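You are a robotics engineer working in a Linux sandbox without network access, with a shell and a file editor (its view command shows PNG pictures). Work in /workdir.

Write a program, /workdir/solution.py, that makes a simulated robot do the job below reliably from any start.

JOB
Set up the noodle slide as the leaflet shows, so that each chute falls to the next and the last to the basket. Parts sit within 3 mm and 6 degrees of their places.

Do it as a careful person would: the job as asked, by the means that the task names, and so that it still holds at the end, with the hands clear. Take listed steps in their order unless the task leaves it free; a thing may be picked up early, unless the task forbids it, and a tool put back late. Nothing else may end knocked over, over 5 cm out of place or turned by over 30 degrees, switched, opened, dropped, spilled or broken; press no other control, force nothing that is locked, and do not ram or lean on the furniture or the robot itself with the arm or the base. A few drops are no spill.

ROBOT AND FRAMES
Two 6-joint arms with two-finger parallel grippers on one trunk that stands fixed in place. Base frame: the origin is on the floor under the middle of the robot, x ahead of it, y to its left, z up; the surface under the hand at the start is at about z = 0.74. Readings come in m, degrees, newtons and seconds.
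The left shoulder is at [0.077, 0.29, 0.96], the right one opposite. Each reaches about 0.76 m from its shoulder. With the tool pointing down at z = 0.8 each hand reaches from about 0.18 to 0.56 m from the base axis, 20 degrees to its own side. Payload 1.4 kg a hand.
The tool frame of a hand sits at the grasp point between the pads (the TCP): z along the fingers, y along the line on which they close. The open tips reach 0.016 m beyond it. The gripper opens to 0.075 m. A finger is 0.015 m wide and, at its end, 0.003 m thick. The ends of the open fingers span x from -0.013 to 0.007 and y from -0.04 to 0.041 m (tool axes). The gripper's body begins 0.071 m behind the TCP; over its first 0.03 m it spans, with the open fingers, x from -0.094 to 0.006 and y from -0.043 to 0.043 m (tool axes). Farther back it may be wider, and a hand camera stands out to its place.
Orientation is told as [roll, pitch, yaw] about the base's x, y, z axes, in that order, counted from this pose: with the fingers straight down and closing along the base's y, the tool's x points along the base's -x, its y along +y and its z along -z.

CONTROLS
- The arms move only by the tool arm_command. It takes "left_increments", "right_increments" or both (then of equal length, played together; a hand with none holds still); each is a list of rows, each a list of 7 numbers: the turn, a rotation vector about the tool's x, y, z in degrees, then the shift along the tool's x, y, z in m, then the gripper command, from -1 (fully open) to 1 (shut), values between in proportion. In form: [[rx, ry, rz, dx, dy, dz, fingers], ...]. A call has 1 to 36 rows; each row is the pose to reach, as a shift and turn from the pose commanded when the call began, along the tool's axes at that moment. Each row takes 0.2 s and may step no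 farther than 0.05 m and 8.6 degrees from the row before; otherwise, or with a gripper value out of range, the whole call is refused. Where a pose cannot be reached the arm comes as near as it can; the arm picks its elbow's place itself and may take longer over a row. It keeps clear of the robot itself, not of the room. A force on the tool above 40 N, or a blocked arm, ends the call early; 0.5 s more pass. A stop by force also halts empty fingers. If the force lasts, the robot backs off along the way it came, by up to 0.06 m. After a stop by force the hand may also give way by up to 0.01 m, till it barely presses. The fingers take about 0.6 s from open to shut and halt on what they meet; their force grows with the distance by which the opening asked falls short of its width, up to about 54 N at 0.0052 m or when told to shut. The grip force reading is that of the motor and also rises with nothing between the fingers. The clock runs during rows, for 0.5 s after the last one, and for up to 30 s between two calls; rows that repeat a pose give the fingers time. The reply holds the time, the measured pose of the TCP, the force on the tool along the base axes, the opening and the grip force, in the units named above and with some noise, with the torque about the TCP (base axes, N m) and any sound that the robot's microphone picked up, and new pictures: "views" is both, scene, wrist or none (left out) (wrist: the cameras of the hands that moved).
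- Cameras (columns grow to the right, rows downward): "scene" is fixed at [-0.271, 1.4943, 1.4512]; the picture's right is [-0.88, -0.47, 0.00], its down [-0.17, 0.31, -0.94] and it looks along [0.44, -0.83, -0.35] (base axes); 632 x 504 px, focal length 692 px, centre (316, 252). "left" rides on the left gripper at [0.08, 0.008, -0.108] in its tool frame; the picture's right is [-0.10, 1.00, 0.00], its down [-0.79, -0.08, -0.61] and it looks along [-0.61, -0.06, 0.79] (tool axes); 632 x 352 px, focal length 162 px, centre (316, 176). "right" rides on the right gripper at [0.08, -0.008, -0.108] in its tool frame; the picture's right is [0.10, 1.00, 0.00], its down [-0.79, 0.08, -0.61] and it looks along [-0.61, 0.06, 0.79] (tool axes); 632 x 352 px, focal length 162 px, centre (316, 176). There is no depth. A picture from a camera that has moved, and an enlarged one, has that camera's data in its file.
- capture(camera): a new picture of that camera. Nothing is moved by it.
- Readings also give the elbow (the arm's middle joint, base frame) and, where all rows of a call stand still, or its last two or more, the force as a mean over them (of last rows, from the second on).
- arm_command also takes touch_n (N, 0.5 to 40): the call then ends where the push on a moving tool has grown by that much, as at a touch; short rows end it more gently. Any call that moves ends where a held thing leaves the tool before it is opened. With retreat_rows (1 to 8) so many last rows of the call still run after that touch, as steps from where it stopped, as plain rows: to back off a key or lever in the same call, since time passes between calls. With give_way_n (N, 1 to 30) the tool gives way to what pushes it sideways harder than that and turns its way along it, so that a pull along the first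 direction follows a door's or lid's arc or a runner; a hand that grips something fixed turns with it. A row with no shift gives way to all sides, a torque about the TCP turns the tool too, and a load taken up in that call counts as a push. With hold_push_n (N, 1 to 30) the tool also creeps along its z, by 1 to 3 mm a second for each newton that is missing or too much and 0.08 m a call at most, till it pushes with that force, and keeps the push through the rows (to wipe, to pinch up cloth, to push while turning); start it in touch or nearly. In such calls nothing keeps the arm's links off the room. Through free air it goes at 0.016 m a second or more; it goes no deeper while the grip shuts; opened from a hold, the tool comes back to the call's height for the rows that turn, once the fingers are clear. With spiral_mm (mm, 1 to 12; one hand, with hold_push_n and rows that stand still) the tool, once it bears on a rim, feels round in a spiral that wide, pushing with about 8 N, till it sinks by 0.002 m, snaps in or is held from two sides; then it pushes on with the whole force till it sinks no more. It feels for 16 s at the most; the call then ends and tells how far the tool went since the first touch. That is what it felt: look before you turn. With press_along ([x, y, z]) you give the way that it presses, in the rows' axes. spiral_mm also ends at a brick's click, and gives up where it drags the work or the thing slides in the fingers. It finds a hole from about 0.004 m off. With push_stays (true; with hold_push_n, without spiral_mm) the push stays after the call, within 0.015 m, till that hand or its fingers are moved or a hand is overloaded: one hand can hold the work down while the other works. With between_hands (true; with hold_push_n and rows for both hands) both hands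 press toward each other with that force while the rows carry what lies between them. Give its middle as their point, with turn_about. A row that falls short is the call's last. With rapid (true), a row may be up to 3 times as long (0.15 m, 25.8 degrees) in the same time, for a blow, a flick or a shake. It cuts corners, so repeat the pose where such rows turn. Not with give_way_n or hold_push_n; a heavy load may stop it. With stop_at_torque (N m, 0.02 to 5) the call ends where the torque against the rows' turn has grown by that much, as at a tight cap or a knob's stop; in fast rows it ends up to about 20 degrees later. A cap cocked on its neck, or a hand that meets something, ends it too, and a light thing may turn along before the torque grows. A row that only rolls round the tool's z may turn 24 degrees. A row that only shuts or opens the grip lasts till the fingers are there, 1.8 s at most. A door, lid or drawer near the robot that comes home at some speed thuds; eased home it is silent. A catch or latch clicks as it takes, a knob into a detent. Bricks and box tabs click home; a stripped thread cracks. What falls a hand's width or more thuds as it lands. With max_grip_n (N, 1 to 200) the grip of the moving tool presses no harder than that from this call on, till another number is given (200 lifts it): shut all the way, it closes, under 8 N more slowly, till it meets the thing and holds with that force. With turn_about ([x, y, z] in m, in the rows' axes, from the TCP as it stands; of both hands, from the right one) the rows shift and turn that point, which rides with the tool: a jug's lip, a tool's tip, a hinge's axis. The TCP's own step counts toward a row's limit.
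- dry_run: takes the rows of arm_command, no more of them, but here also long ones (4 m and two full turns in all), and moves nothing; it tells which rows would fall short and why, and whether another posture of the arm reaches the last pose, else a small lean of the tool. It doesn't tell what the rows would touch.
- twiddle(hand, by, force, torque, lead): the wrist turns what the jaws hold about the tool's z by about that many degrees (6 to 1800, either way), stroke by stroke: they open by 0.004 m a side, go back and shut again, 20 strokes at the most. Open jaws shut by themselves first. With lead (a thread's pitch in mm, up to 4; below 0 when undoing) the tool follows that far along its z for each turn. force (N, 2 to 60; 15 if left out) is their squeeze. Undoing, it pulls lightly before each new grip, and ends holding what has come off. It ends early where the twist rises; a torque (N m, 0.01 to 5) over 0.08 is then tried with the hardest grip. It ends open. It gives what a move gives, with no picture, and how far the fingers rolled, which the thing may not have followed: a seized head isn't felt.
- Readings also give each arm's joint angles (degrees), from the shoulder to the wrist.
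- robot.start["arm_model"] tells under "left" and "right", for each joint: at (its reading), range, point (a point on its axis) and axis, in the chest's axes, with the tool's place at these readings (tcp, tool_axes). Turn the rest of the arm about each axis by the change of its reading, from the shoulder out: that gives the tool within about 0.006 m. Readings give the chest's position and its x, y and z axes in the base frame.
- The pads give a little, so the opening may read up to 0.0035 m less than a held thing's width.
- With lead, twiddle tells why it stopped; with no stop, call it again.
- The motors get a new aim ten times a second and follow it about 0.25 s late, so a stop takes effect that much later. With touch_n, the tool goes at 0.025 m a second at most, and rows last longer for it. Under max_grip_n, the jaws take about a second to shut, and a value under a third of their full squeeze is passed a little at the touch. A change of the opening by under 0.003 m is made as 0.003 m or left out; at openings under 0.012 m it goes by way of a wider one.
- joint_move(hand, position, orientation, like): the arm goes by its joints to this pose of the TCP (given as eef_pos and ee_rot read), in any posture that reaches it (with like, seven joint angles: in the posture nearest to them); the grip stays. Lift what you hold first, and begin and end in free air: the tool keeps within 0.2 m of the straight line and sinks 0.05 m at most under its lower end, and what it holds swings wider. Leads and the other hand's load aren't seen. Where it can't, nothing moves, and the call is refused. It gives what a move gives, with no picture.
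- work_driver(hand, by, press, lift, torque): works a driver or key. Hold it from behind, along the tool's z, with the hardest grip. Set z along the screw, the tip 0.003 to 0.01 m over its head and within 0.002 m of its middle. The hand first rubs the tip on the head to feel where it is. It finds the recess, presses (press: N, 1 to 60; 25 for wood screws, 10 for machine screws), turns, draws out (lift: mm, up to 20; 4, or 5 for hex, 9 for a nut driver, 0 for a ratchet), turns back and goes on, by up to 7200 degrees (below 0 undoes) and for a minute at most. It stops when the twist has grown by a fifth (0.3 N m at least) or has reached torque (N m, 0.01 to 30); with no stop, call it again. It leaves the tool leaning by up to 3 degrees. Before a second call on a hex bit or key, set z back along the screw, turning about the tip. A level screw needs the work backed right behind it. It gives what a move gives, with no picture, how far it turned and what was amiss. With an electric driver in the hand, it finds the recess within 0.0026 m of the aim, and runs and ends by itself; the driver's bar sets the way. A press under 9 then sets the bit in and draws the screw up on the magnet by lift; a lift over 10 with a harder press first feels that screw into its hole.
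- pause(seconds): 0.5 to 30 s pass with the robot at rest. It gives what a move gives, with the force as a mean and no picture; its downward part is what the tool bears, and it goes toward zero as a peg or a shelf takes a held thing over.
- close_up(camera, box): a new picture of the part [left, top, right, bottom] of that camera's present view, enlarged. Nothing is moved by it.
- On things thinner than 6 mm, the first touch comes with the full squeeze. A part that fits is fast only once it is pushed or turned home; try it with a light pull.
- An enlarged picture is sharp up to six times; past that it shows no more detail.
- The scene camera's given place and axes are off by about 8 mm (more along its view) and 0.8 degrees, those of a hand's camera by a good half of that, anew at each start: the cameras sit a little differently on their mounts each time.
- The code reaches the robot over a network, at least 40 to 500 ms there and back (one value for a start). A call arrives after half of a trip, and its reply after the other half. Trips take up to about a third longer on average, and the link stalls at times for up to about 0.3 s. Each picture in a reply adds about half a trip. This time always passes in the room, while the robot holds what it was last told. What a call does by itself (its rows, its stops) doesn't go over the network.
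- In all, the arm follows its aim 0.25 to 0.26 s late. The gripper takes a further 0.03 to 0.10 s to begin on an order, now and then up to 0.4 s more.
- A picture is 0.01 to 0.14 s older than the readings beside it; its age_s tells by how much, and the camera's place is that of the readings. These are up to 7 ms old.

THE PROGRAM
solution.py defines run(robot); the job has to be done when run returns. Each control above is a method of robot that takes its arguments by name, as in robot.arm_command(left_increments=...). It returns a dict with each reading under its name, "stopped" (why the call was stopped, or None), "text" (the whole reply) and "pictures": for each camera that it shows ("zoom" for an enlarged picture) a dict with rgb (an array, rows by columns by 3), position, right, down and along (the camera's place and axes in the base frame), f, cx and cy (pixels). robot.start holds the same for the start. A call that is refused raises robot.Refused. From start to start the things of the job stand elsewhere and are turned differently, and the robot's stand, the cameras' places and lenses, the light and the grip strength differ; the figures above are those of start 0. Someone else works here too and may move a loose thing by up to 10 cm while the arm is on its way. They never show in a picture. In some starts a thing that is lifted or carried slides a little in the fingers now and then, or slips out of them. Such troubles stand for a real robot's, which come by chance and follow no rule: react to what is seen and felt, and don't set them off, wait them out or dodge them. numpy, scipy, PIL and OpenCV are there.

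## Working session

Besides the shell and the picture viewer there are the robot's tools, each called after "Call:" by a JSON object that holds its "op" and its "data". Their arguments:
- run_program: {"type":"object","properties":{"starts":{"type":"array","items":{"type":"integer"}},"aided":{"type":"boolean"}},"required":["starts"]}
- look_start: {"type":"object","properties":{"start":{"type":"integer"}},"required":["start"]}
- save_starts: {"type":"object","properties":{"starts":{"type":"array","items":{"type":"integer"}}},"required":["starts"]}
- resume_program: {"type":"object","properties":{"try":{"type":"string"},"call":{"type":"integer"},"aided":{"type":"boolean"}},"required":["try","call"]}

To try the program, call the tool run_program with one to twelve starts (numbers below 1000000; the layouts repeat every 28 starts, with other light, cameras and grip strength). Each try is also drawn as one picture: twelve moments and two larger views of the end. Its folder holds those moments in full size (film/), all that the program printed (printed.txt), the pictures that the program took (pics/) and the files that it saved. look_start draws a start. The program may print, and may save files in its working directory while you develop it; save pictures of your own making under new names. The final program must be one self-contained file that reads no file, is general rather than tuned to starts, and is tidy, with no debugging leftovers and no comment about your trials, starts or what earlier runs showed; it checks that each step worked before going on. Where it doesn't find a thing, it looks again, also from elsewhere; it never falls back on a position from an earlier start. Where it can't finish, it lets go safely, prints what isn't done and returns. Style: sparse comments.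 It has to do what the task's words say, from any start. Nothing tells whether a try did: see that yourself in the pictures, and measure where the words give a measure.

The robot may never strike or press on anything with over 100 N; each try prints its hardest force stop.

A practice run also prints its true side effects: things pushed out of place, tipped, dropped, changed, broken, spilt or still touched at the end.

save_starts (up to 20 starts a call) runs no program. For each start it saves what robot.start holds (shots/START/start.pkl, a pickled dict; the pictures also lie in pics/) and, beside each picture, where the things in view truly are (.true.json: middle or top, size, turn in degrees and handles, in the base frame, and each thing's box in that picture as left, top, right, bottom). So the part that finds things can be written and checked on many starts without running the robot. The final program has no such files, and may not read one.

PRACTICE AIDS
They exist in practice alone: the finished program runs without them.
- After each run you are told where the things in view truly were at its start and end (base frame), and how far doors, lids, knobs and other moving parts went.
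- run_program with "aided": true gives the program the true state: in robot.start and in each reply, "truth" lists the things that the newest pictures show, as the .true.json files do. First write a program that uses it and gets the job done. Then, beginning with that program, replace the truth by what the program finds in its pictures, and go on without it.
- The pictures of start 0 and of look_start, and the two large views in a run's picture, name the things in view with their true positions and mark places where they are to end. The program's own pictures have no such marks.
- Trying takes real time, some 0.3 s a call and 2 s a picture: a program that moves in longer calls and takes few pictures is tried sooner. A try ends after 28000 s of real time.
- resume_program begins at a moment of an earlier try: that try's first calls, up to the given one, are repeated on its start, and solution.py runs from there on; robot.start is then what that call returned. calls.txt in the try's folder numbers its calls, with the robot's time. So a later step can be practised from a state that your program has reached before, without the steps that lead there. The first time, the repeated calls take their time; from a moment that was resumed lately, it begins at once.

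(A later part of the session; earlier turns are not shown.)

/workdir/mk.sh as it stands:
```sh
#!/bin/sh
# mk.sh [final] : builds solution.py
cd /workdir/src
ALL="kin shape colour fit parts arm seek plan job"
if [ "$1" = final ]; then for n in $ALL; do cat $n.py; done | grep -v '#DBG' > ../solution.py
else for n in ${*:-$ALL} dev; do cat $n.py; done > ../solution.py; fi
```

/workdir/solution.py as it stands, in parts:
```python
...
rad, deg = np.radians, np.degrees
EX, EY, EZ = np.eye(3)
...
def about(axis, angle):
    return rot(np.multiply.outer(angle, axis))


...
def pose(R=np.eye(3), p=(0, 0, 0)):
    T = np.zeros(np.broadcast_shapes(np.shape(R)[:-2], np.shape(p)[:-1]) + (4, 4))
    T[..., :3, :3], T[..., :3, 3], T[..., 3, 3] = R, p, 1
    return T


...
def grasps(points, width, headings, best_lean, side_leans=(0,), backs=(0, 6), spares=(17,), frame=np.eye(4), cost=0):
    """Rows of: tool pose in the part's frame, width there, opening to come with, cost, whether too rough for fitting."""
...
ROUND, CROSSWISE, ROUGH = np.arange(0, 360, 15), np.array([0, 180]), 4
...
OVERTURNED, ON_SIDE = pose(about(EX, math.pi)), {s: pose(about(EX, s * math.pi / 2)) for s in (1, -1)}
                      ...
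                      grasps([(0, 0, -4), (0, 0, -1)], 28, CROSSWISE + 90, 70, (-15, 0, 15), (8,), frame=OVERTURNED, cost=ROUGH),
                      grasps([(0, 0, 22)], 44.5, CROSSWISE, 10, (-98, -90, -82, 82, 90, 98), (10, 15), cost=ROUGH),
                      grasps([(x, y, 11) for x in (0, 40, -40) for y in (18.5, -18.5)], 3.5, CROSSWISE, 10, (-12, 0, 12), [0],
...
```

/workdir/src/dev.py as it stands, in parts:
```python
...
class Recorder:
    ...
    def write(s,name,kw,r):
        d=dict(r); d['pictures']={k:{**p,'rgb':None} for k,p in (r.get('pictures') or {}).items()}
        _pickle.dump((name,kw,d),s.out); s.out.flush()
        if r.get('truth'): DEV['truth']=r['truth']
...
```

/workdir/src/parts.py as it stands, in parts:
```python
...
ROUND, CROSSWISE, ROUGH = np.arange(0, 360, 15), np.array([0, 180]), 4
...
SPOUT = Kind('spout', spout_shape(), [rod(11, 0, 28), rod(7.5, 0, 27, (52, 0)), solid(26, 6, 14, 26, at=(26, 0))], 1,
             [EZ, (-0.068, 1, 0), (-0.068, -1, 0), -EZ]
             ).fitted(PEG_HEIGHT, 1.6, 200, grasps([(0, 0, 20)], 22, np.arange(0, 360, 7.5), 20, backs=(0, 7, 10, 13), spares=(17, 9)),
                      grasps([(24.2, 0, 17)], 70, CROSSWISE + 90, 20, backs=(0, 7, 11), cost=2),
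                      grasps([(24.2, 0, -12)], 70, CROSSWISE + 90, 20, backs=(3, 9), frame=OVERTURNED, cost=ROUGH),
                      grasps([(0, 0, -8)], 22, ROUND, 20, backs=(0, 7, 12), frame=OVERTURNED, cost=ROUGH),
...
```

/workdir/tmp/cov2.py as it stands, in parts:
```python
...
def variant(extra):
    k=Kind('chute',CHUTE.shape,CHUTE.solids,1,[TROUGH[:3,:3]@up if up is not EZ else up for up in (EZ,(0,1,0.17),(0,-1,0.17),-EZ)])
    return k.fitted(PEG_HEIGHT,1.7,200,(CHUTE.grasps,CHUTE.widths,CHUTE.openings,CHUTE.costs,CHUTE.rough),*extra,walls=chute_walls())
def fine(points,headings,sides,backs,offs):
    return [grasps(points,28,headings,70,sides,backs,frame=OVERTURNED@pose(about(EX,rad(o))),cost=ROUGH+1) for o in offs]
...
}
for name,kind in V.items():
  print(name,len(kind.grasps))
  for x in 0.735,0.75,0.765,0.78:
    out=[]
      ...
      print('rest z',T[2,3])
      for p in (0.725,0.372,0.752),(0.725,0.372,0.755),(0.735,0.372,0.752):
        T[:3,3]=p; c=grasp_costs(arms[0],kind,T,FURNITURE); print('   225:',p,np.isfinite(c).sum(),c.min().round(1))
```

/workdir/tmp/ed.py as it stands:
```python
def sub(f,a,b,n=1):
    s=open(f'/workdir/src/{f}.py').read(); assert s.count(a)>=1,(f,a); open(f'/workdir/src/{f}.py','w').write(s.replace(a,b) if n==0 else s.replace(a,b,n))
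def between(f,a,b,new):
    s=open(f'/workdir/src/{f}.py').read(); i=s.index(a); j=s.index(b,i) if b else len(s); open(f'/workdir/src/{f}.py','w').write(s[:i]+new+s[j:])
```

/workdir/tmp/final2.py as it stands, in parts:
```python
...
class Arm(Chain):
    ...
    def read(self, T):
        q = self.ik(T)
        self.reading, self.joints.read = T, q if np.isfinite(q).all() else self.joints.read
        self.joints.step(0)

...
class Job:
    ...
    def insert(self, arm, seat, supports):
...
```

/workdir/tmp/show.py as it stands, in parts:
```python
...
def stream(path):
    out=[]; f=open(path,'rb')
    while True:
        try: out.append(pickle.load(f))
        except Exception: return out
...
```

```bash
cd /workdir/tmp && cat > spt.py <<'EOF'
from show import *
import glob
for d in sorted(glob.glob('/workdir/runs/04[56]_start*')):
    calls=stream(d+'/calls.pkl'); last={}
    for i,(n,kw,r) in enumerate(calls):
        T=r.get('truth')
        if not T: continue
        ts=[t for v in (T.values() if isinstance(T,dict) else [T]) for t in (v['things'] if isinstance(v,dict) else v)]
        for t in ts: last[t['name']]=(i,t)
    if 'water spout' in last:
        i,s=last['water spout']; p=last['water pump'][1]; ri=last['riser pipe'][1]; b=last['noodle slide base'][1]
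        print(d[-3:],i,len(calls),'spout',s['centre'],s['yaw'],s.get('tilt'),'pump',p['centre'],'riser',ri['centre'],ri.get('tilt'),'base yaw',b['yaw'])
    else: print(d[-3:],'none')
EOF
python3 spt.py; python3 - <<'EOF'
import sys; sys.path.insert(0,'/workdir/tmp')
import os; os.chdir('/workdir/tmp')
exec(open('pl.py').read().split('def world')[0])
print(SPOUT.shape.middle)
EOF
```

```text
202 none
203 none
209 none
211 none
212 none
214 none
219 none
223 none
224 none
225 none
226 none
227 none
228 none
229 none
232 none
233 none
234 none
235 none
[0.0241 0.     0.0139]
```

```bash
cd /workdir/tmp && python3 - <<'EOF'
s=open('cov2.py').read()
a=s.index("H=(75"); b=s.index("for name,kind")
s=s[:a]+"""V={'now':variant([]),'half':variant(fine([(0,0,-2.5),(0,0,-1)],CROSSWISE+90,(-8,0,8),(8,),[3.75])),
   'third':variant(fine([(0,0,-2.5),(0,0,-1)],CROSSWISE+90,(-8,0,8),(8,),[2.5,5]))}
"""+s[b:]
s=s.replace("(0.725,0.372,0.752),(0.725,0.372,0.755),(0.735,0.372,0.752)","(0.724,0.368,0.754),(0.728,0.368,0.754),(0.735,0.368,0.754)").replace("0.735,0.75,0.765,0.78","0.735,0.75,0.765")
open('cov3.py','w').write(s)
EOF
python3 cov3.py
```

```text
now 2391
0.735  3  3  3  3  3  3  3  3  3  3  3  3  3  3  3  4  4  7  7  7  7  4  4  3
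0.750  4  3  3  3  3  3  3  3  3  3  3  3  4  3  4  4  - 11  7  8  -  -  4  4
0.765  4  3  3  3  3  3  3  3  3  3  3  3  4  5  4  7  -  - 16  -  -  -  8  5
rest z 0.014016594243414464
   225: (0.724, 0.368, 0.754) 1 14.4
   225: (0.728, 0.368, 0.754) 0 inf
   225: (0.735, 0.368, 0.754) 0 inf
half 2589
0.735  3  3  3  3  3  3  3  3  3  3  3  3  3  3  3  4  4  7  7  7  7  4  4  3
0.750  4  3  3  3  3  3  3  3  3  3  3  3  4  3  4  4 12  7  7  7  8  -  4  4
0.765  4  3  3  3  3  3  3  3  3  3  3  3  4  5  4  7  -  9  7  8  -  -  8  5
rest z 0.014016594243414464
   225: (0.724, 0.368, 0.754) 4 8.0
   225: (0.728, 0.368, 0.754) 3 8.5
   225: (0.735, 0.368, 0.754) 1 12.4
third 2786
0.735  3  3  3  3  3  3  3  3  3  3  3  3  3  3  3  4  4  7  7  7  7  4  4  3
0.750  4  3  3  3  3  3  3  3  3  3  3  3  4  3  4  4  9  7  7  7  7  -  4  4
0.765  4  3  3  3  3  3  3  3  3  3  3  3  4  5  4  7  -  8  7  7 15  -  8  5
rest z 0.014016594243414464
   225: (0.724, 0.368, 0.754) 7 7.6
   225: (0.728, 0.368, 0.754) 4 8.0
   225: (0.735, 0.368, 0.754) 1 9.4
```

```bash
cd /workdir/tmp && python3 - <<'EOF'
from show import *
import collections
for d in '046_start224','046_start235','051_start225':
    calls=stream('/workdir/runs/%s/calls.pkl'%d); c=collections.Counter(); names=collections.Counter()
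    for i,(n,kw,r) in enumerate(calls):
        T=r.get('truth')
        if not T: continue
        for k,v in (T.items() if isinstance(T,dict) else [('-',T)]):
            ts=v['things'] if isinstance(v,dict) else v; c[(n,k,len(ts))]+=1
            for t in ts: names[t['name']]+=1
    print(d,sorted(c.items())); print(dict(names))
EOF
grep -l "water spout" /workdir/shots/*/pics/*.true.json | head; ls /workdir/runs/047_start236/film
```

```text
046_start224 [(('arm_command', '-', 16), 420), (('close_up', '-', 16), 344), (('start', '-', 16), 1)]
{'noodle slide base': 765, 'post piece': 4590, 'bamboo chute': 2295, 'dipping cup': 1530, 'noodle basket': 765, 'spring onion dish': 765, 'water pump': 765, 'riser pipe': 765}
046_start235 [(('arm_command', '-', 16), 473), (('close_up', '-', 16), 352), (('start', '-', 16), 1)]
{'noodle slide base': 826, 'post piece': 4956, 'bamboo chute': 2478, 'dipping cup': 1652, 'noodle basket': 826, 'spring onion dish': 826, 'water pump': 826, 'riser pipe': 826}
051_start225 [(('arm_command', '-', 16), 52), (('capture', '-', 16), 3), (('close_up', '-', 16), 41), (('pause', '-', 16), 1), (('start', '-', 16), 1)]
{'noodle slide base': 98, 'post piece': 559, 'bamboo chute': 294, 'dipping cup': 196, 'noodle basket': 98, 'spring onion dish': 98, 'water pump': 98, 'riser pipe': 98, 'water spout': 29}
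00_0s.png
01_58s.png
02_102s.png
03_214s.png
04_300s.png
05_474s.png
06_655s.png
07_955s.png
08_1122s.png
09_1392s.png
10_1633s.png
11_1942s.png
```

```bash
cd /workdir/tmp && python3 - <<'EOF'
from ed import *
sub('parts',"""                      grasps([(0, 0, 22)], 44.5,""","""                      grasps([(0, 0, -2.5), (0, 0, -1)], 28, CROSSWISE + 90, 70, (-8, 0, 8), (8,),
                             frame=OVERTURNED @ pose(about(EX, rad(3.75))), cost=ROUGH + 1),
                      grasps([(0, 0, 22)], 44.5,""")
EOF
cd .. && ./mk.sh && cat src/xs.py >> solution.py && echo "PATIENCE=2" >> solution.py && python3 -c "import ast;ast.parse(open('solution.py').read())"; grep -h "seated? spout" runs/04[56]_start*/log.txt | cut -c1-110 | tail -36
```

```text
[907 p376 1330s]   seated? spout [-0.3  0.  -0.1  0.5  2.4  2.3] 0.95 145 
[925 p384 1362s]   seated? spout [-0.2 -0.1 -0.3  0.3  2.8  2.2] 0.94 118 
[776 p341 1095s]   seated? spout [-0.1  0.3 -0.3 -0.2  3.   0.9] 0.95 659 
[795 p349 1122s]   seated? spout [-0.   0.  -0.2 -0.8  2.6  0.9] 0.82 417 
[842 p349 1448s]   seated? spout [-0.2  0.   0.9 -0.1  3.3 -0.9] 0.97 632 
[861 p357 1467s]   seated? spout [-0.2  0.  -0.1 -1.1  3.2 -1.1] 0.88 57 
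[913 p365 1375s]   seated? spout [-0.2 -0.2 -0.  -0.1  3.2  0.6] 0.96 690 
[932 p373 1394s]   seated? spout [-0.2 -0.2 -0.5  1.   2.6  0. ] 0.95 76 
[1004 p390 1682s]   seated? spout [ 0.   0.4  1.  -0.7  3.4 -0.4] 0.95 629 
[1023 p398 1702s]   seated? spout [-0.1  0.1  0.4 -0.4  3.2 -0.4] 0.83 86 
[822 p353 1399s]   seated? spout [-0.1 -0.3  0.5 -0.2  2.9  0.1] 0.96 588 
[841 p361 1421s]   seated? spout [ 0.  -0.1 -0.1 -0.1  3.   0.4] 0.92 443 
[891 p383 1544s]   seated? spout [-0.3 -0.3  0.7 -0.4  2.4  0.3] 0.95 739 
[910 p391 1563s]   seated? spout [-0.3 -0.2 -0.2  0.3  2.7  0.7] 0.96 73 
[909 p384 1312s]   seated? spout [-0.4 -0.1  0.9  0.8  2.9 -1.2] 0.97 746 
[928 p392 1331s]   seated? spout [-0.2 -0.1 -0.3  2.3  2.8 -1.7] 0.9 78 
[745 p336 1094s]   seated? spout [-0.3 -0.   0.5  0.2  2.7  0.8] 0.95 638 
[764 p344 1117s]   seated? spout [-0.2 -0.  -0.2  0.4  2.4  0.8] 0.88 66 
[810 p345 1181s]   seated? spout [-0.1 -0.1  0.1 -1.   3.1 -0.9] 0.98 656 
[829 p353 1210s]   seated? spout [-0.2 -0.2 -0.3 -1.1  2.7 -0.6] 0.9 234 
[815 p346 1244s]   seated? spout [-0.2 -0.1  0.4  0.1  2.6  1.5] 0.97 653 
[834 p354 1266s]   seated? spout [-0.2 -0.1  0.4  0.8  1.9  1.6] 0.89 66 
[790 p343 1193s]   seated? spout [-0.1 -0.2  2.  -1.4  3.2  1.3] 0.76 629 
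[809 p351 1213s]   seated? spout [-0.1 -0.1  0.3 -2.3  2.5  1.7] 0.93 69 
[797 p358 1078s]   seated? spout [-0.1  0.1  1.2 -0.5  3.5  0.2] 0.92 640 
[816 p366 1099s]   seated? spout [-0.2 -0.1  0.1 -0.8  3.2 -0.1] 0.81 64 
[821 p351 1247s]   seated? spout [-0.1  0.3 -0.2 -0.5  2.8  1.2] 0.96 623 
[840 p359 1267s]   seated? spout [-0.   0.1  0.1 -0.1  3.2  1.1] 0.88 57 
[856 p378 1330s]   seated? spout [-0.3 -0.1  0.5 -0.9  3.1 -1.7] 0.88 612 
[875 p386 1349s]   seated? spout [-0.2 -0.1 -0.1 -0.5  2.9 -1.2] 0.85 66 
[913 p374 1724s]   seated? spout [-0.2 -0.   1.   1.5  2.8 -0.6] 0.93 618 
[932 p382 1745s]   seated? spout [-0.3  0.   0.2  1.4  3.  -0.2] 0.81 72 
[806 p344 1298s]   seated? spout [-0.3 -0.2 -0.1  0.4  3.  -0.3] 0.79 640 
[825 p352 1319s]   seated? spout [-0.2 -0.2 -0.2  0.2  3.   0. ] 0.8 90 
```

Call:
{"op": "resume_program", "data": {"try": "046_start225", "call": 934, "aided": true}}

```text
start 225: the program ran to its end; ended at 2989 s after 356 calls; force stops 0; side effects: none; picture: runs/052_start225/film.png
truly, at the start (base frame, m): noodle slide base middle [0.484, 0.135, 0.757], turned 169.0 degrees; post piece middle [0.439, -0.08, 0.776], turned -90.0 degrees; bamboo chute middle [0.457, 0.403, 0.77], turned -91.0 degrees; post piece middle [0.584, -0.351, 0.776], turned -109.0 degrees; post piece middle [0.439, -0.14, 0.776], turned -90.0 degrees; bamboo chute middle [0.531, 0.402, 0.77], turned -91.0 degrees; post piece middle [0.493, -0.067, 0.776], turned -65.0 degrees; post piece middle [0.439, -0.2, 0.776], turned -90.0 degrees; post piece middle [0.515, -0.238, 0.776], turned -122.0 degrees; bamboo chute middle [0.605, 0.401, 0.77], turned -91.0 degrees; dipping cup middle [0.445, -0.27, 0.77], turned -90.0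 degrees; dipping cup middle [0.507, -0.332, 0.77], turned -90.0 degrees; noodle basket middle [0.548, 0.57, 0.764], turned -91.0 degrees; spring onion dish middle [0.463, 0.571, 0.757], turned -91.0 degrees; water pump middle [0.583, -0.09, 0.77], turned -90.0 degrees; riser pipe middle [0.592, -0.275, 0.848], turned -90.0 degrees
truly, at the end (base frame, m): noodle slide base middle [0.485, 0.135, 0.757], turned 169.0 degrees; post piece middle [0.533, 0.197, 0.793], turned -101.0 degrees; bamboo chute middle [0.534, 0.196, 0.837], turned 169.0 degrees; post piece middle [0.468, 0.051, 0.893], turned -101.0 degrees; post piece middle [0.573, 0.092, 0.793], turned -13.0 degrees; bamboo chute middle [0.573, 0.091, 0.887], turned 77.0 degrees; post piece middle [0.468, 0.051, 0.843], turned -101.0 degrees; post piece middle [0.573, 0.091, 0.843], turned -13.0 degrees; post piece middle [0.468, 0.051, 0.793], turned -11.0 degrees; bamboo chute middle [0.468, 0.051, 0.937], turned -11.0 degrees; dipping cup middle [0.443, 0.136, 0.779], turned -38.0 degrees; dipping cup middle [0.374, 0.149, 0.779], turned -74.0 degrees; noodle basket middle [0.411, 0.22, 0.765], turned 168.0 degrees; spring onion dish middle [0.51, 0.122, 0.766], turned -112.0 degrees; water pump middle [0.351, 0.076, 0.771], turned -11.0 degrees; riser pipe middle [0.352, 0.076, 0.886], turned -11.0 degrees
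```

```bash
cd /workdir; grep -E 'SETBACK|PICK|NOTE|width|GONE|seated\? spout' runs/052_start225/log.txt | cut -c1-170 | head -30; ./mk.sh final && python3 tmp/lint.py && cp solution.py tmp/final3.py && rm -rf old/src_final3 && cp -r src old/src_final3 && diff tmp/final2.py solution.py; grep -n "say(\|snap(\|DBG\|true_of\|truth\|open(" solution.py; python3 -c "
import runpy; g=runpy.run_path('/workdir/solution.py'); print('loads', g['PATIENCE'], len(g['CHUTE'].grasps))"
```

```text
[59 p29 256s] PICK 13 highest chute left (725 369 754 y-110 t81) lean 50.07 28.0 (531 455 759 y0 t80)
[66 p30 267s]   width 26.6 28.0
[81 p33 391s] PICK 13 highest chute left (526 484 790 y11 t175) lean 60.64 28.0 (349 325 754 y180 t80)
[86 p34 402s]   width 26.4 28.0
[101 p37 497s] PICK 13 highest chute right (355 326 757 y176 t53) lean 51.81 40.0 (290 -181 740 y-90 t0)
[106 p38 505s]   width 39.5 40.0
[122 p41 538s] PICK 13 highest chute left (296 -177 743 y-91 t1) lean 25.74 40.0 False
[127 p42 542s]   NOTE stopped in row 4 (left hand): the held thing left the tool; the commanded pose is now the measured one ['stopped in row 4 (left hand): the held thin
[127 p42 542s] SETBACK stopped in row 4 (left hand): the held thing left the tool; the commanded pose is now the measured one 
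[132 p43 552s]   NOTE None ['heard: thud']
[160 p57 701s] PICK 13 highest chute left (414 509 766 y4 t81) lean 73.19 3.5 (531 360 745 y0 t0)
[165 p58 713s]   width 2.1 3.5
[179 p61 736s] PICK 13 highest chute left (530 357 744 y-0 t0) lean 24.8 40.0 False
[186 p62 742s]   width 39.2 40.0
[223 p80 787s] PICK 14 riser right (591 -277 746 y5 t0) lean 67.66 15.0 False
[229 p81 793s]   width 13.8 15.0
[269 p100 880s] PICK 15 spout right (558 -147 747 y175 t1) lean 21.88 22.0 (307 -83 740 y-135 t0)
[274 p101 886s]   width 20.5 22.0
[289 p104 907s] PICK 15 spout left (308 -85 744 y-135 t1) lean 23.12 22.0 False
[294 p105 912s]   width 20.6 22.0
[337 p124 971s]   seated? spout [-0.1 -0.1 -0.   0.6  3.2 -0.7] 0.97 611 
[356 p132 991s]   seated? spout [-0.1 -0.2 -0.1  1.2  2.9 -0.5] 0.93 227 
unused globals []
attrs never read []
876a877,878
>                       grasps([(0, 0, -2.5), (0, 0, -1)], 28, CROSSWISE + 90, 70, (-8, 0, 8), (8,),
>                              frame=OVERTURNED @ pose(about(EX, rad(3.75))), cost=ROUGH + 1),
1408a1411,1417
> def afloat(part, things):
>     """The part's pose, raised if it was measured as sunk into what it lies on."""
>     points = apply(part.place(), part.shape.points)
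>     lowest = points[points[:, 2].argmin()]
>     return moved(part.place(), np.clip(level_at(lowest, [t for t in things if t is not part]) - lowest[2], 0, 0.003) * EZ)
> 
> 
1413c1422
<     for rests, dearest, content in (0, 1, 1.5), (0, 9, HOP + 1), (1, 3, 3 * HOP), (4, 9, 0):
---
>     for rests, dearest, content in (0, 1, 1.5), (0, 9, HOP + 1), (1, 3, 3 * HOP), (4, 9, np.inf), (4, np.inf, np.inf):
1416c1425
<             poses = [part.place(), slot] + spots(part, things, kind.rests[kind is RISER:rests])
---
>             poses = [afloat(part, things), slot] + spots(part, things, kind.rests[kind is RISER:rests])
1427c1436
<             if rests and best[0] < content:
---
>             if rests == 1 and best[0] < content:
loads 40 2589
```

Call:
{"op": "run_program", "data": {"starts": [246,247,248,249,250,251,252,253,254,265]}}

```text
start 246: the program ran to its end; ended at 1872 s after 955 calls; force stops 0; side effects: none; picture: runs/053_start246/film.png
truly, at the start (base frame, m): noodle slide base middle [0.493, 0.033, 0.757], turned -91.0 degrees; post piece middle [0.433, -0.175, 0.776], turned -91.0 degrees; bamboo chute middle [0.461, 0.303, 0.77], turned -90.0 degrees; post piece middle [0.553, -0.422, 0.776], turned 54.0 degrees; post piece middle [0.431, -0.235, 0.776], turned -91.0 degrees; bamboo chute middle [0.535, 0.303, 0.77], turned -90.0 degrees; post piece middle [0.514, -0.174, 0.776], turned -135.0 degrees; post piece middle [0.43, -0.295, 0.776], turned -91.0 degrees; post piece middle [0.596, -0.334, 0.776], turned 107.0 degrees; bamboo chute middle [0.673, 0.358, 0.766], turned 119.0 degrees; dipping cup middle [0.434, -0.365, 0.77], turned -91.0 degrees; dipping cup middle [0.494, -0.429, 0.77], turned -91.0 degrees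; noodle basket middle [0.549, 0.471, 0.764], turned -90.0 degrees; spring onion dish middle [0.464, 0.47, 0.757], turned -90.0 degrees; water pump middle [0.576, -0.189, 0.77], turned -91.0 degrees; riser pipe middle [0.581, -0.374, 0.848], turned -91.0 degrees
truly, at the end (base frame, m): noodle slide base middle [0.493, 0.033, 0.757], turned -91.0 degrees; post piece middle [0.52, 0.128, 0.793], turned -1.0 degrees; bamboo chute middle [0.52, 0.128, 0.887], turned 179.0 degrees; post piece middle [0.578, 0.032, 0.843], turned 86.0 degrees; post piece middle [0.424, 0.069, 0.793], turned -1.0 degrees; bamboo chute middle [0.424, 0.07, 0.837], turned -92.0 degrees; post piece middle [0.578, 0.032, 0.793], turned 179.0 degrees; post piece middle [0.52, 0.128, 0.843], turned -1.0 degrees; post piece middle [0.579, 0.032, 0.893], turned 175.0 degrees; bamboo chute middle [0.578, 0.031, 0.937], turned 85.0 degrees; dipping cup middle [0.5, -0.009, 0.779], turned -74.0 degrees; dipping cup middle [0.499, -0.079, 0.779], turned -47.0 degrees; noodle basket middle [0.423, -0.056, 0.765], turned 89.0 degrees; spring onion dish middle [0.503, 0.061, 0.766], turned -23.0 degrees; water pump middle [0.576, -0.088, 0.771], turned -91.0 degrees; riser pipe middle [0.576, -0.088, 0.886], turned -1.0 degrees

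start 247: the program ran to its end; ended at 2285 s after 1128 calls; force stops 0; side effects: none; picture: runs/053_start247/film.png
truly, at the start (base frame, m): noodle slide base middle [0.531, -0.019, 0.757], turned -85.0 degrees; post piece middle [0.439, -0.23, 0.776], turned -90.0 degrees; bamboo chute middle [0.443, 0.256, 0.77], turned -90.0 degrees; post piece middle [0.503, -0.23, 0.776], turned -90.0 degrees; post piece middle [0.439, -0.29, 0.776], turned -90.0 degrees; bamboo chute middle [0.517, 0.256, 0.77], turned -90.0 degrees; post piece middle [0.503, -0.29, 0.776], turned -90.0 degrees; post piece middle [0.439, -0.35, 0.776], turned -90.0 degrees; post piece middle [0.503, -0.39, 0.776], turned -21.0 degrees; bamboo chute middle [0.651, 0.301, 0.765], turned -46.0 degrees; dipping cup middle [0.445, -0.42, 0.77], turned -90.0 degrees; dipping cup middle [0.585, -0.482, 0.77], turned -88.0 degrees; noodle basket middle [0.532, 0.423, 0.764], turned -90.0 degrees; spring onion dish middle [0.447, 0.423, 0.757], turned -90.0 degrees; water pump middle [0.567, -0.257, 0.77], turned 172.0 degrees; riser pipe middle [0.592, -0.425, 0.848], turned -90.0 degrees
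truly, at the end (base frame, m): noodle slide base middle [0.532, -0.019, 0.757], turned -85.0 degrees; post piece middle [0.459, 0.01, 0.793], turned -85.0 degrees; bamboo chute middle [0.55, 0.077, 0.887], turned -176.0 degrees; post piece middle [0.549, 0.078, 0.793], turned 4.0 degrees; post piece middle [0.616, -0.012, 0.793], turned 5.0 degrees; bamboo chute middle [0.459, 0.01, 0.837], turned -85.0 degrees; post piece middle [0.617, -0.012, 0.843], turned -85.0 degrees; post piece middle [0.549, 0.077, 0.843], turned -86.0 degrees; post piece middle [0.617, -0.012, 0.893], turned 95.0 degrees; bamboo chute middle [0.617, -0.013, 0.937], turned 95.0 degrees; dipping cup middle [0.543, -0.06, 0.779], turned -90.0 degrees; dipping cup middle [0.55, -0.13, 0.779], turned -81.0 degrees; noodle basket middle [0.471, -0.116, 0.765], turned 95.0 degrees; spring onion dish middle [0.538, 0.009, 0.766], turned -151.0 degrees; water pump middle [0.627, -0.132, 0.771], turned 95.0 degrees; riser pipe middle [0.627, -0.132, 0.886], turned 4.0 degrees

start 248: the program ran to its end; ended at 1942 s after 922 calls; force stops 1, the hardest at 40 N; side effects: none; picture: runs/053_start248/film.png
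truly, at the start (base frame, m): noodle slide base middle [0.509, -0.02, 0.757], turned -91.0 degrees; post piece middle [0.441, -0.225, 0.776], turned -92.0 degrees; bamboo chute middle [0.453, 0.252, 0.77], turned -90.0 degrees; post piece middle [0.528, -0.369, 0.776], turned -90.0 degrees; post piece middle [0.439, -0.285, 0.776], turned -92.0 degrees; bamboo chute middle [0.527, 0.251, 0.77], turned -90.0 degrees; post piece middle [0.53, -0.418, 0.776], turned 69.0 degrees; post piece middle [0.437, -0.345, 0.776], turned -92.0 degrees; post piece middle [0.494, -0.287, 0.776], turned -117.0 degrees; bamboo chute middle [0.601, 0.251, 0.77], turned -90.0 degrees; dipping cup middle [0.44, -0.415, 0.77], turned -92.0 degrees; dipping cup middle [0.5, -0.479, 0.77], turned -92.0 degrees; noodle basket middle [0.542, 0.419, 0.764], turned -90.0 degrees; spring onion dish middle [0.457, 0.419, 0.757], turned -90.0 degrees; water pump middle [0.601, -0.263, 0.77], turned 158.0 degrees; riser pipe middle [0.587, -0.425, 0.848], turned -92.0 degrees
truly, at the end (base frame, m): noodle slide base middle [0.51, -0.02, 0.757], turned -91.0 degrees; post piece middle [0.537, 0.075, 0.843], turned -1.0 degrees; bamboo chute middle [0.595, -0.022, 0.937], turned 89.0 degrees; post piece middle [0.537, 0.075, 0.793], turned -1.0 degrees; post piece middle [0.595, -0.021, 0.843], turned -91.0 degrees; bamboo chute middle [0.538, 0.075, 0.887], turned 179.0 degrees; post piece middle [0.595, -0.021, 0.893], turned 88.0 degrees; post piece middle [0.441, 0.017, 0.793], turned -91.0 degrees; post piece middle [0.595, -0.021, 0.793], turned -91.0 degrees; bamboo chute middle [0.441, 0.017, 0.837], turned -90.0 degrees; dipping cup middle [0.516, -0.131, 0.779], turned -41.0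 degrees; dipping cup middle [0.516, -0.061, 0.779], turned -79.0 degrees; noodle basket middle [0.437, -0.109, 0.765], turned 89.0 degrees; spring onion dish middle [0.519, 0.007, 0.766], turned -146.0 degrees; water pump middle [0.593, -0.142, 0.771], turned 89.0 degrees; riser pipe middle [0.593, -0.141, 0.886], turned -2.0 degrees

start 249: the program ran to its end; ended at 2079 s after 958 calls; force stops 0; side effects: none; picture: runs/053_start249/film.png
truly, at the start (base frame, m): noodle slide base middle [0.524, 0.034, 0.757], turned -92.0 degrees; post piece middle [0.432, -0.178, 0.776], turned -89.0 degrees; bamboo chute middle [0.443, 0.306, 0.77], turned -90.0 degrees; post piece middle [0.509, -0.185, 0.776], turned 8.0 degrees; post piece middle [0.434, -0.238, 0.776], turned -89.0 degrees; bamboo chute middle [0.517, 0.306, 0.77], turned -90.0 degrees; post piece middle [0.536, -0.334, 0.776], turned 170.0 degrees; post piece middle [0.435, -0.298, 0.776], turned -89.0 degrees; post piece middle [0.643, -0.307, 0.771], turned -72.0 degrees; bamboo chute middle [0.591, 0.306, 0.77], turned -90.0 degrees; dipping cup middle [0.442, -0.368, 0.77], turned -89.0 degrees; dipping cup middle [0.506, -0.428, 0.77], turned -89.0 degrees; noodle basket middle [0.532, 0.473, 0.764], turned -90.0 degrees; spring onion dish middle [0.447, 0.473, 0.757], turned -90.0 degrees; water pump middle [0.576, -0.185, 0.77], turned -89.0 degrees; riser pipe middle [0.589, -0.37, 0.848], turned -89.0 degrees
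truly, at the end (base frame, m): noodle slide base middle [0.524, 0.035, 0.757], turned -92.0 degrees; post piece middle [0.456, 0.072, 0.793], turned -2.0 degrees; bamboo chute middle [0.61, 0.032, 0.937], turned 87.0 degrees; post piece middle [0.553, 0.128, 0.843], turned -1.0 degrees; post piece middle [0.552, 0.129, 0.793], turned -2.0 degrees; bamboo chute middle [0.456, 0.073, 0.837], turned -92.0 degrees; post piece middle [0.609, 0.032, 0.793], turned 178.0 degrees; post piece middle [0.609, 0.032, 0.843], turned -93.0 degrees; post piece middle [0.61, 0.032, 0.893], turned -3.0 degrees; bamboo chute middle [0.553, 0.129, 0.887], turned 179.0 degrees; dipping cup middle [0.53, -0.077, 0.779], turned -36.0 degrees; dipping cup middle [0.532, -0.008, 0.779], turned -59.0 degrees; noodle basket middle [0.451, -0.054, 0.765], turned 88.0 degrees; spring onion dish middle [0.534, 0.062, 0.766], turned -156.0 degrees; water pump middle [0.605, -0.088, 0.771], turned -91.0 degrees; riser pipe middle [0.605, -0.088, 0.886], turned 0.0 degrees

start 250: the program ran to its end; ended at 1879 s after 924 calls; force stops 0; side effects: none; picture: runs/053_start250/film.png
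truly, at the start (base frame, m): noodle slide base middle [0.533, 0.034, 0.757], turned -89.0 degrees; post piece middle [0.436, -0.172, 0.776], turned -90.0 degrees; bamboo chute middle [0.443, 0.306, 0.77], turned -90.0 degrees; post piece middle [0.52, -0.175, 0.776], turned 25.0 degrees; post piece middle [0.435, -0.232, 0.776], turned -90.0 degrees; bamboo chute middle [0.517, 0.306, 0.77], turned -90.0 degrees; post piece middle [0.513, -0.356, 0.776], turned 150.0 degrees; post piece middle [0.435, -0.292, 0.776], turned -90.0 degrees; post piece middle [0.578, -0.441, 0.776], turned -80.0 degrees; bamboo chute middle [0.613, 0.33, 0.77], turned -68.0 degrees; dipping cup middle [0.441, -0.362, 0.77], turned -90.0 degrees; dipping cup middle [0.502, -0.424, 0.77], turned -90.0 degrees; noodle basket middle [0.532, 0.473, 0.764], turned -90.0 degrees; spring onion dish middle [0.447, 0.473, 0.757], turned -90.0 degrees; water pump middle [0.519, -0.29, 0.77], turned -82.0 degrees; riser pipe middle [0.587, -0.368, 0.848], turned -90.0 degrees
truly, at the end (base frame, m): noodle slide base middle [0.533, 0.034, 0.757], turned -89.0 degrees; post piece middle [0.557, 0.129, 0.793], turned 1.0 degrees; bamboo chute middle [0.463, 0.069, 0.837], turned -89.0 degrees; post piece middle [0.557, 0.129, 0.843], turned 0.0 degrees; post piece middle [0.619, 0.036, 0.793], turned -90.0 degrees; bamboo chute middle [0.558, 0.129, 0.887], turned 180.0 degrees; post piece middle [0.619, 0.036, 0.843], turned -90.0 degrees; post piece middle [0.463, 0.068, 0.793], turned -89.0 degrees; post piece middle [0.619, 0.036, 0.893], turned 0.0 degrees; bamboo chute middle [0.619, 0.035, 0.937], turned 90.0 degrees; dipping cup middle [0.542, -0.008, 0.779], turned -70.0 degrees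; dipping cup middle [0.544, -0.079, 0.779], turned -40.0 degrees; noodle basket middle [0.466, -0.058, 0.765], turned 91.0 degrees; spring onion dish middle [0.542, 0.061, 0.766], turned -144.0 degrees; water pump middle [0.621, -0.084, 0.771], turned -89.0 degrees; riser pipe middle [0.621, -0.084, 0.886], turned 1.0 degrees

start 251: the program ran to its end; ended at 2458 s after 1061 calls; force stops 0; side effects: none; picture: runs/053_start251/film.png
truly, at the start (base frame, m): noodle slide base middle [0.537, 0.027, 0.757], turned -91.0 degrees; post piece middle [0.439, -0.18, 0.776], turned -90.0 degrees; bamboo chute middle [0.443, 0.306, 0.77], turned -90.0 degrees; post piece middle [0.52, -0.185, 0.776], turned 141.0 degrees; post piece middle [0.439, -0.24, 0.776], turned -90.0 degrees; bamboo chute middle [0.517, 0.306, 0.77], turned -90.0 degrees; post piece middle [0.503, -0.24, 0.776], turned -90.0 degrees; post piece middle [0.439, -0.3, 0.776], turned -90.0 degrees; post piece middle [0.503, -0.3, 0.776], turned -90.0 degrees; bamboo chute middle [0.591, 0.306, 0.77], turned -90.0 degrees; dipping cup middle [0.445, -0.37, 0.77], turned -90.0 degrees; dipping cup middle [0.535, -0.424, 0.77], turned 33.0 degrees; noodle basket middle [0.532, 0.473, 0.764], turned -90.0 degrees; spring onion dish middle [0.447, 0.473, 0.757], turned -90.0 degrees; water pump middle [0.583, -0.19, 0.77], turned -90.0 degrees; riser pipe middle [0.592, -0.375, 0.848], turned -90.0 degrees
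truly, at the end (base frame, m): noodle slide base middle [0.537, 0.027, 0.757], turned -91.0 degrees; post piece middle [0.564, 0.121, 0.793], turned -92.0 degrees; bamboo chute middle [0.468, 0.063, 0.837], turned -90.0 degrees; post piece middle [0.622, 0.026, 0.893], turned 89.0 degrees; post piece middle [0.622, 0.026, 0.793], turned -91.0 degrees; bamboo chute middle [0.622, 0.025, 0.937], turned 89.0 degrees; post piece middle [0.622, 0.026, 0.843], turned -91.0 degrees; post piece middle [0.468, 0.063, 0.793], turned -91.0 degrees; post piece middle [0.564, 0.121, 0.843], turned -92.0 degrees; bamboo chute middle [0.564, 0.121, 0.887], turned 178.0 degrees; dipping cup middle [0.545, -0.015, 0.779], turned -69.0 degrees; dipping cup middle [0.544, -0.085, 0.779], turned 154.0 degrees; noodle basket middle [0.466, -0.063, 0.765], turned 89.0 degrees; spring onion dish middle [0.545, 0.055, 0.766], turned -159.0 degrees; water pump middle [0.62, -0.094, 0.771], turned 88.0 degrees; riser pipe middle [0.621, -0.094, 0.886], turned -2.0 degrees

start 252: the program ran to its end; ended at 1470 s after 786 calls; force stops 0; side effects: none; picture: runs/053_start252/film.png
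truly, at the start (base frame, m): noodle slide base middle [0.499, 0.03, 0.757], turned -91.0 degrees; post piece middle [0.439, -0.18, 0.776], turned -90.0 degrees; bamboo chute middle [0.458, 0.307, 0.77], turned -92.0 degrees; post piece middle [0.577, -0.424, 0.776], turned -47.0 degrees; post piece middle [0.439, -0.24, 0.776], turned -90.0 degrees; bamboo chute middle [0.532, 0.304, 0.77], turned -92.0 degrees; post piece middle [0.503, -0.171, 0.776], turned 114.0 degrees; post piece middle [0.439, -0.3, 0.776], turned -90.0 degrees; post piece middle [0.514, -0.267, 0.776], turned -131.0 degrees; bamboo chute middle [0.689, 0.356, 0.765], turned -10.0 degrees; dipping cup middle [0.445, -0.37, 0.77], turned -90.0 degrees; dipping cup middle [0.507, -0.432, 0.77], turned -90.0 degrees; noodle basket middle [0.554, 0.471, 0.764], turned -92.0 degrees; spring onion dish middle [0.469, 0.474, 0.757], turned -92.0 degrees; water pump middle [0.583, -0.19, 0.77], turned -90.0 degrees; riser pipe middle [0.592, -0.375, 0.848], turned -90.0 degrees
truly, at the end (base frame, m): noodle slide base middle [0.499, 0.03, 0.757], turned -91.0 degrees; post piece middle [0.43, 0.066, 0.793], turned -91.0 degrees; bamboo chute middle [0.43, 0.067, 0.837], turned -91.0 degrees; post piece middle [0.585, 0.028, 0.893], turned -1.0 degrees; post piece middle [0.527, 0.124, 0.793], turned -2.0 degrees; bamboo chute middle [0.527, 0.124, 0.887], turned 179.0 degrees; post piece middle [0.585, 0.028, 0.843], turned 89.0 degrees; post piece middle [0.527, 0.124, 0.843], turned -1.0 degrees; post piece middle [0.585, 0.028, 0.793], turned -91.0 degrees; bamboo chute middle [0.585, 0.028, 0.937], turned 89.0 degrees; dipping cup middle [0.507, -0.012, 0.779], turned -59.0 degrees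; dipping cup middle [0.505, -0.081, 0.779], turned -45.0 degrees; noodle basket middle [0.426, -0.059, 0.765], turned 88.0 degrees; spring onion dish middle [0.507, 0.058, 0.766], turned -157.0 degrees; water pump middle [0.582, -0.093, 0.771], turned -91.0 degrees; riser pipe middle [0.582, -0.092, 0.886], turned -1.0 degrees

start 253: the program ran to its end; ended at 1785 s after 854 calls; force stops 0; side effects: none; picture: runs/053_start253/film.png
truly, at the start (base frame, m): noodle slide base middle [0.484, 0.135, 0.757], turned 169.0 degrees; post piece middle [0.439, -0.08, 0.776], turned -90.0 degrees; bamboo chute middle [0.457, 0.403, 0.77], turned -91.0 degrees; post piece middle [0.584, -0.351, 0.776], turned -109.0 degrees; post piece middle [0.439, -0.14, 0.776], turned -90.0 degrees; bamboo chute middle [0.531, 0.402, 0.77], turned -91.0 degrees; post piece middle [0.493, -0.067, 0.776], turned -65.0 degrees; post piece middle [0.439, -0.2, 0.776], turned -90.0 degrees; post piece middle [0.515, -0.238, 0.776], turned -122.0 degrees; bamboo chute middle [0.605, 0.401, 0.77], turned -91.0 degrees; dipping cup middle [0.445, -0.27, 0.77], turned -90.0 degrees; dipping cup middle [0.507, -0.332, 0.77], turned -90.0 degrees; noodle basket middle [0.548, 0.57, 0.764], turned -91.0 degrees; spring onion dish middle [0.463, 0.571, 0.757], turned -91.0 degrees; water pump middle [0.583, -0.09, 0.77], turned -90.0 degrees; riser pipe middle [0.592, -0.275, 0.848], turned -90.0 degrees
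truly, at the end (base frame, m): noodle slide base middle [0.485, 0.135, 0.757], turned 169.0 degrees; post piece middle [0.533, 0.197, 0.793], turned -12.0 degrees; bamboo chute middle [0.573, 0.091, 0.887], turned 77.0 degrees; post piece middle [0.468, 0.051, 0.893], turned -100.0 degrees; post piece middle [0.573, 0.091, 0.793], turned -12.0 degrees; bamboo chute middle [0.534, 0.196, 0.837], turned 168.0 degrees; post piece middle [0.468, 0.052, 0.843], turned -100.0 degrees; post piece middle [0.573, 0.091, 0.843], turned -12.0 degrees; post piece middle [0.468, 0.052, 0.793], turned -11.0 degrees; bamboo chute middle [0.468, 0.051, 0.937], turned -9.0 degrees; dipping cup middle [0.374, 0.15, 0.779], turned -76.0 degrees; dipping cup middle [0.443, 0.136, 0.779], turned -9.0 degrees; noodle basket middle [0.411, 0.222, 0.765], turned 169.0 degrees; spring onion dish middle [0.511, 0.122, 0.766], turned -115.0 degrees; water pump middle [0.351, 0.076, 0.771], turned -11.0 degrees; riser pipe middle [0.352, 0.076, 0.886], turned -11.0 degrees

start 254: the program ran to its end; ended at 2079 s after 1040 calls; force stops 0; side effects: none; picture: runs/053_start254/film.png
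truly, at the start (base frame, m): noodle slide base middle [0.494, 0.001, 0.757], turned -172.0 degrees; post piece middle [0.439, -0.23, 0.776], turned -90.0 degrees; bamboo chute middle [0.443, 0.256, 0.77], turned -90.0 degrees; post piece middle [0.508, -0.405, 0.776], turned -175.0 degrees; post piece middle [0.439, -0.29, 0.776], turned -90.0 degrees; bamboo chute middle [0.517, 0.256, 0.77], turned -90.0 degrees; post piece middle [0.614, -0.353, 0.776], turned -91.0 degrees; post piece middle [0.439, -0.35, 0.776], turned -90.0 degrees; post piece middle [0.503, -0.35, 0.776], turned -90.0 degrees; bamboo chute middle [0.591, 0.256, 0.77], turned -90.0 degrees; dipping cup middle [0.445, -0.42, 0.77], turned -90.0 degrees; dipping cup middle [0.507, -0.482, 0.77], turned -90.0 degrees; noodle basket middle [0.532, 0.423, 0.764], turned -90.0 degrees; spring onion dish middle [0.447, 0.423, 0.757], turned -90.0 degrees; water pump middle [0.554, -0.243, 0.77], turned 93.0 degrees; riser pipe middle [0.592, -0.425, 0.848], turned -90.0 degrees
truly, at the end (base frame, m): noodle slide base middle [0.495, 0.001, 0.757], turned -172.0 degrees; post piece middle [0.52, 0.075, 0.793], turned 9.0 degrees; bamboo chute middle [0.593, -0.011, 0.887], turned 98.0 degrees; post piece middle [0.593, -0.01, 0.843], turned -172.0 degrees; post piece middle [0.507, -0.083, 0.793], turned -82.0 degrees; bamboo chute middle [0.52, 0.075, 0.837], turned -171.0 degrees; post piece middle [0.507, -0.083, 0.893], turned -83.0 degrees; post piece middle [0.592, -0.01, 0.793], turned -82.0 degrees; post piece middle [0.507, -0.083, 0.843], turned -83.0 degrees; bamboo chute middle [0.507, -0.083, 0.937], turned 7.0 degrees; dipping cup middle [0.455, -0.013, 0.779], turned -58.0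 degrees; dipping cup middle [0.386, -0.022, 0.779], turned -77.0 degrees; noodle basket middle [0.397, 0.057, 0.765], turned -172.0 degrees; spring onion dish middle [0.524, -0.004, 0.766], turned -111.0 degrees; water pump middle [0.388, -0.099, 0.771], turned -172.0 degrees; riser pipe middle [0.389, -0.099, 0.886], turned 8.0 degrees

start 265: the program ran to its end; ended at 1820 s after 873 calls; force stops 0; side effects: none; picture: runs/053_start265/film.png
truly, at the start (base frame, m): noodle slide base middle [0.505, -0.014, 0.757], turned -90.0 degrees; post piece middle [0.439, -0.23, 0.776], turned -90.0 degrees; bamboo chute middle [0.443, 0.256, 0.77], turned -90.0 degrees; post piece middle [0.582, -0.487, 0.776], turned -49.0 degrees; post piece middle [0.439, -0.29, 0.776], turned -90.0 degrees; bamboo chute middle [0.517, 0.256, 0.77], turned -90.0 degrees; post piece middle [0.491, -0.36, 0.776], turned 37.0 degrees; post piece middle [0.439, -0.35, 0.776], turned -90.0 degrees; post piece middle [0.542, -0.384, 0.776], turned 142.0 degrees; bamboo chute middle [0.684, 0.348, 0.758], turned -58.0 degrees; dipping cup middle [0.445, -0.42, 0.77], turned -90.0 degrees; dipping cup middle [0.507, -0.482, 0.77], turned -90.0 degrees; noodle basket middle [0.532, 0.423, 0.764], turned -90.0 degrees; spring onion dish middle [0.447, 0.423, 0.757], turned -90.0 degrees; water pump middle [0.523, -0.232, 0.77], turned 13.0 degrees; riser pipe middle [0.592, -0.425, 0.848], turned -90.0 degrees
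truly, at the end (base frame, m): noodle slide base middle [0.506, -0.014, 0.757], turned -90.0 degrees; post piece middle [0.435, 0.021, 0.793], turned 0.0 degrees; bamboo chute middle [0.435, 0.022, 0.837], turned -90.0 degrees; post piece middle [0.591, -0.012, 0.893], turned 1.0 degrees; post piece middle [0.591, -0.013, 0.793], turned -89.0 degrees; bamboo chute middle [0.531, 0.082, 0.887], turned 179.0 degrees; post piece middle [0.53, 0.082, 0.843], turned 90.0 degrees; post piece middle [0.53, 0.082, 0.793], turned -90.0 degrees; post piece middle [0.591, -0.012, 0.843], turned -179.0 degrees; bamboo chute middle [0.591, -0.013, 0.937], turned 91.0 degrees; dipping cup middle [0.515, -0.127, 0.779], turned -136.0 degrees; dipping cup middle [0.514, -0.056, 0.779], turned -77.0 degrees; noodle basket middle [0.437, -0.106, 0.765], turned 90.0 degrees; spring onion dish middle [0.513, 0.014, 0.766], turned -144.0 degrees; water pump middle [0.591, -0.132, 0.771], turned 90.0 degrees; riser pipe middle [0.591, -0.132, 0.886], turned 0.0 degrees
```

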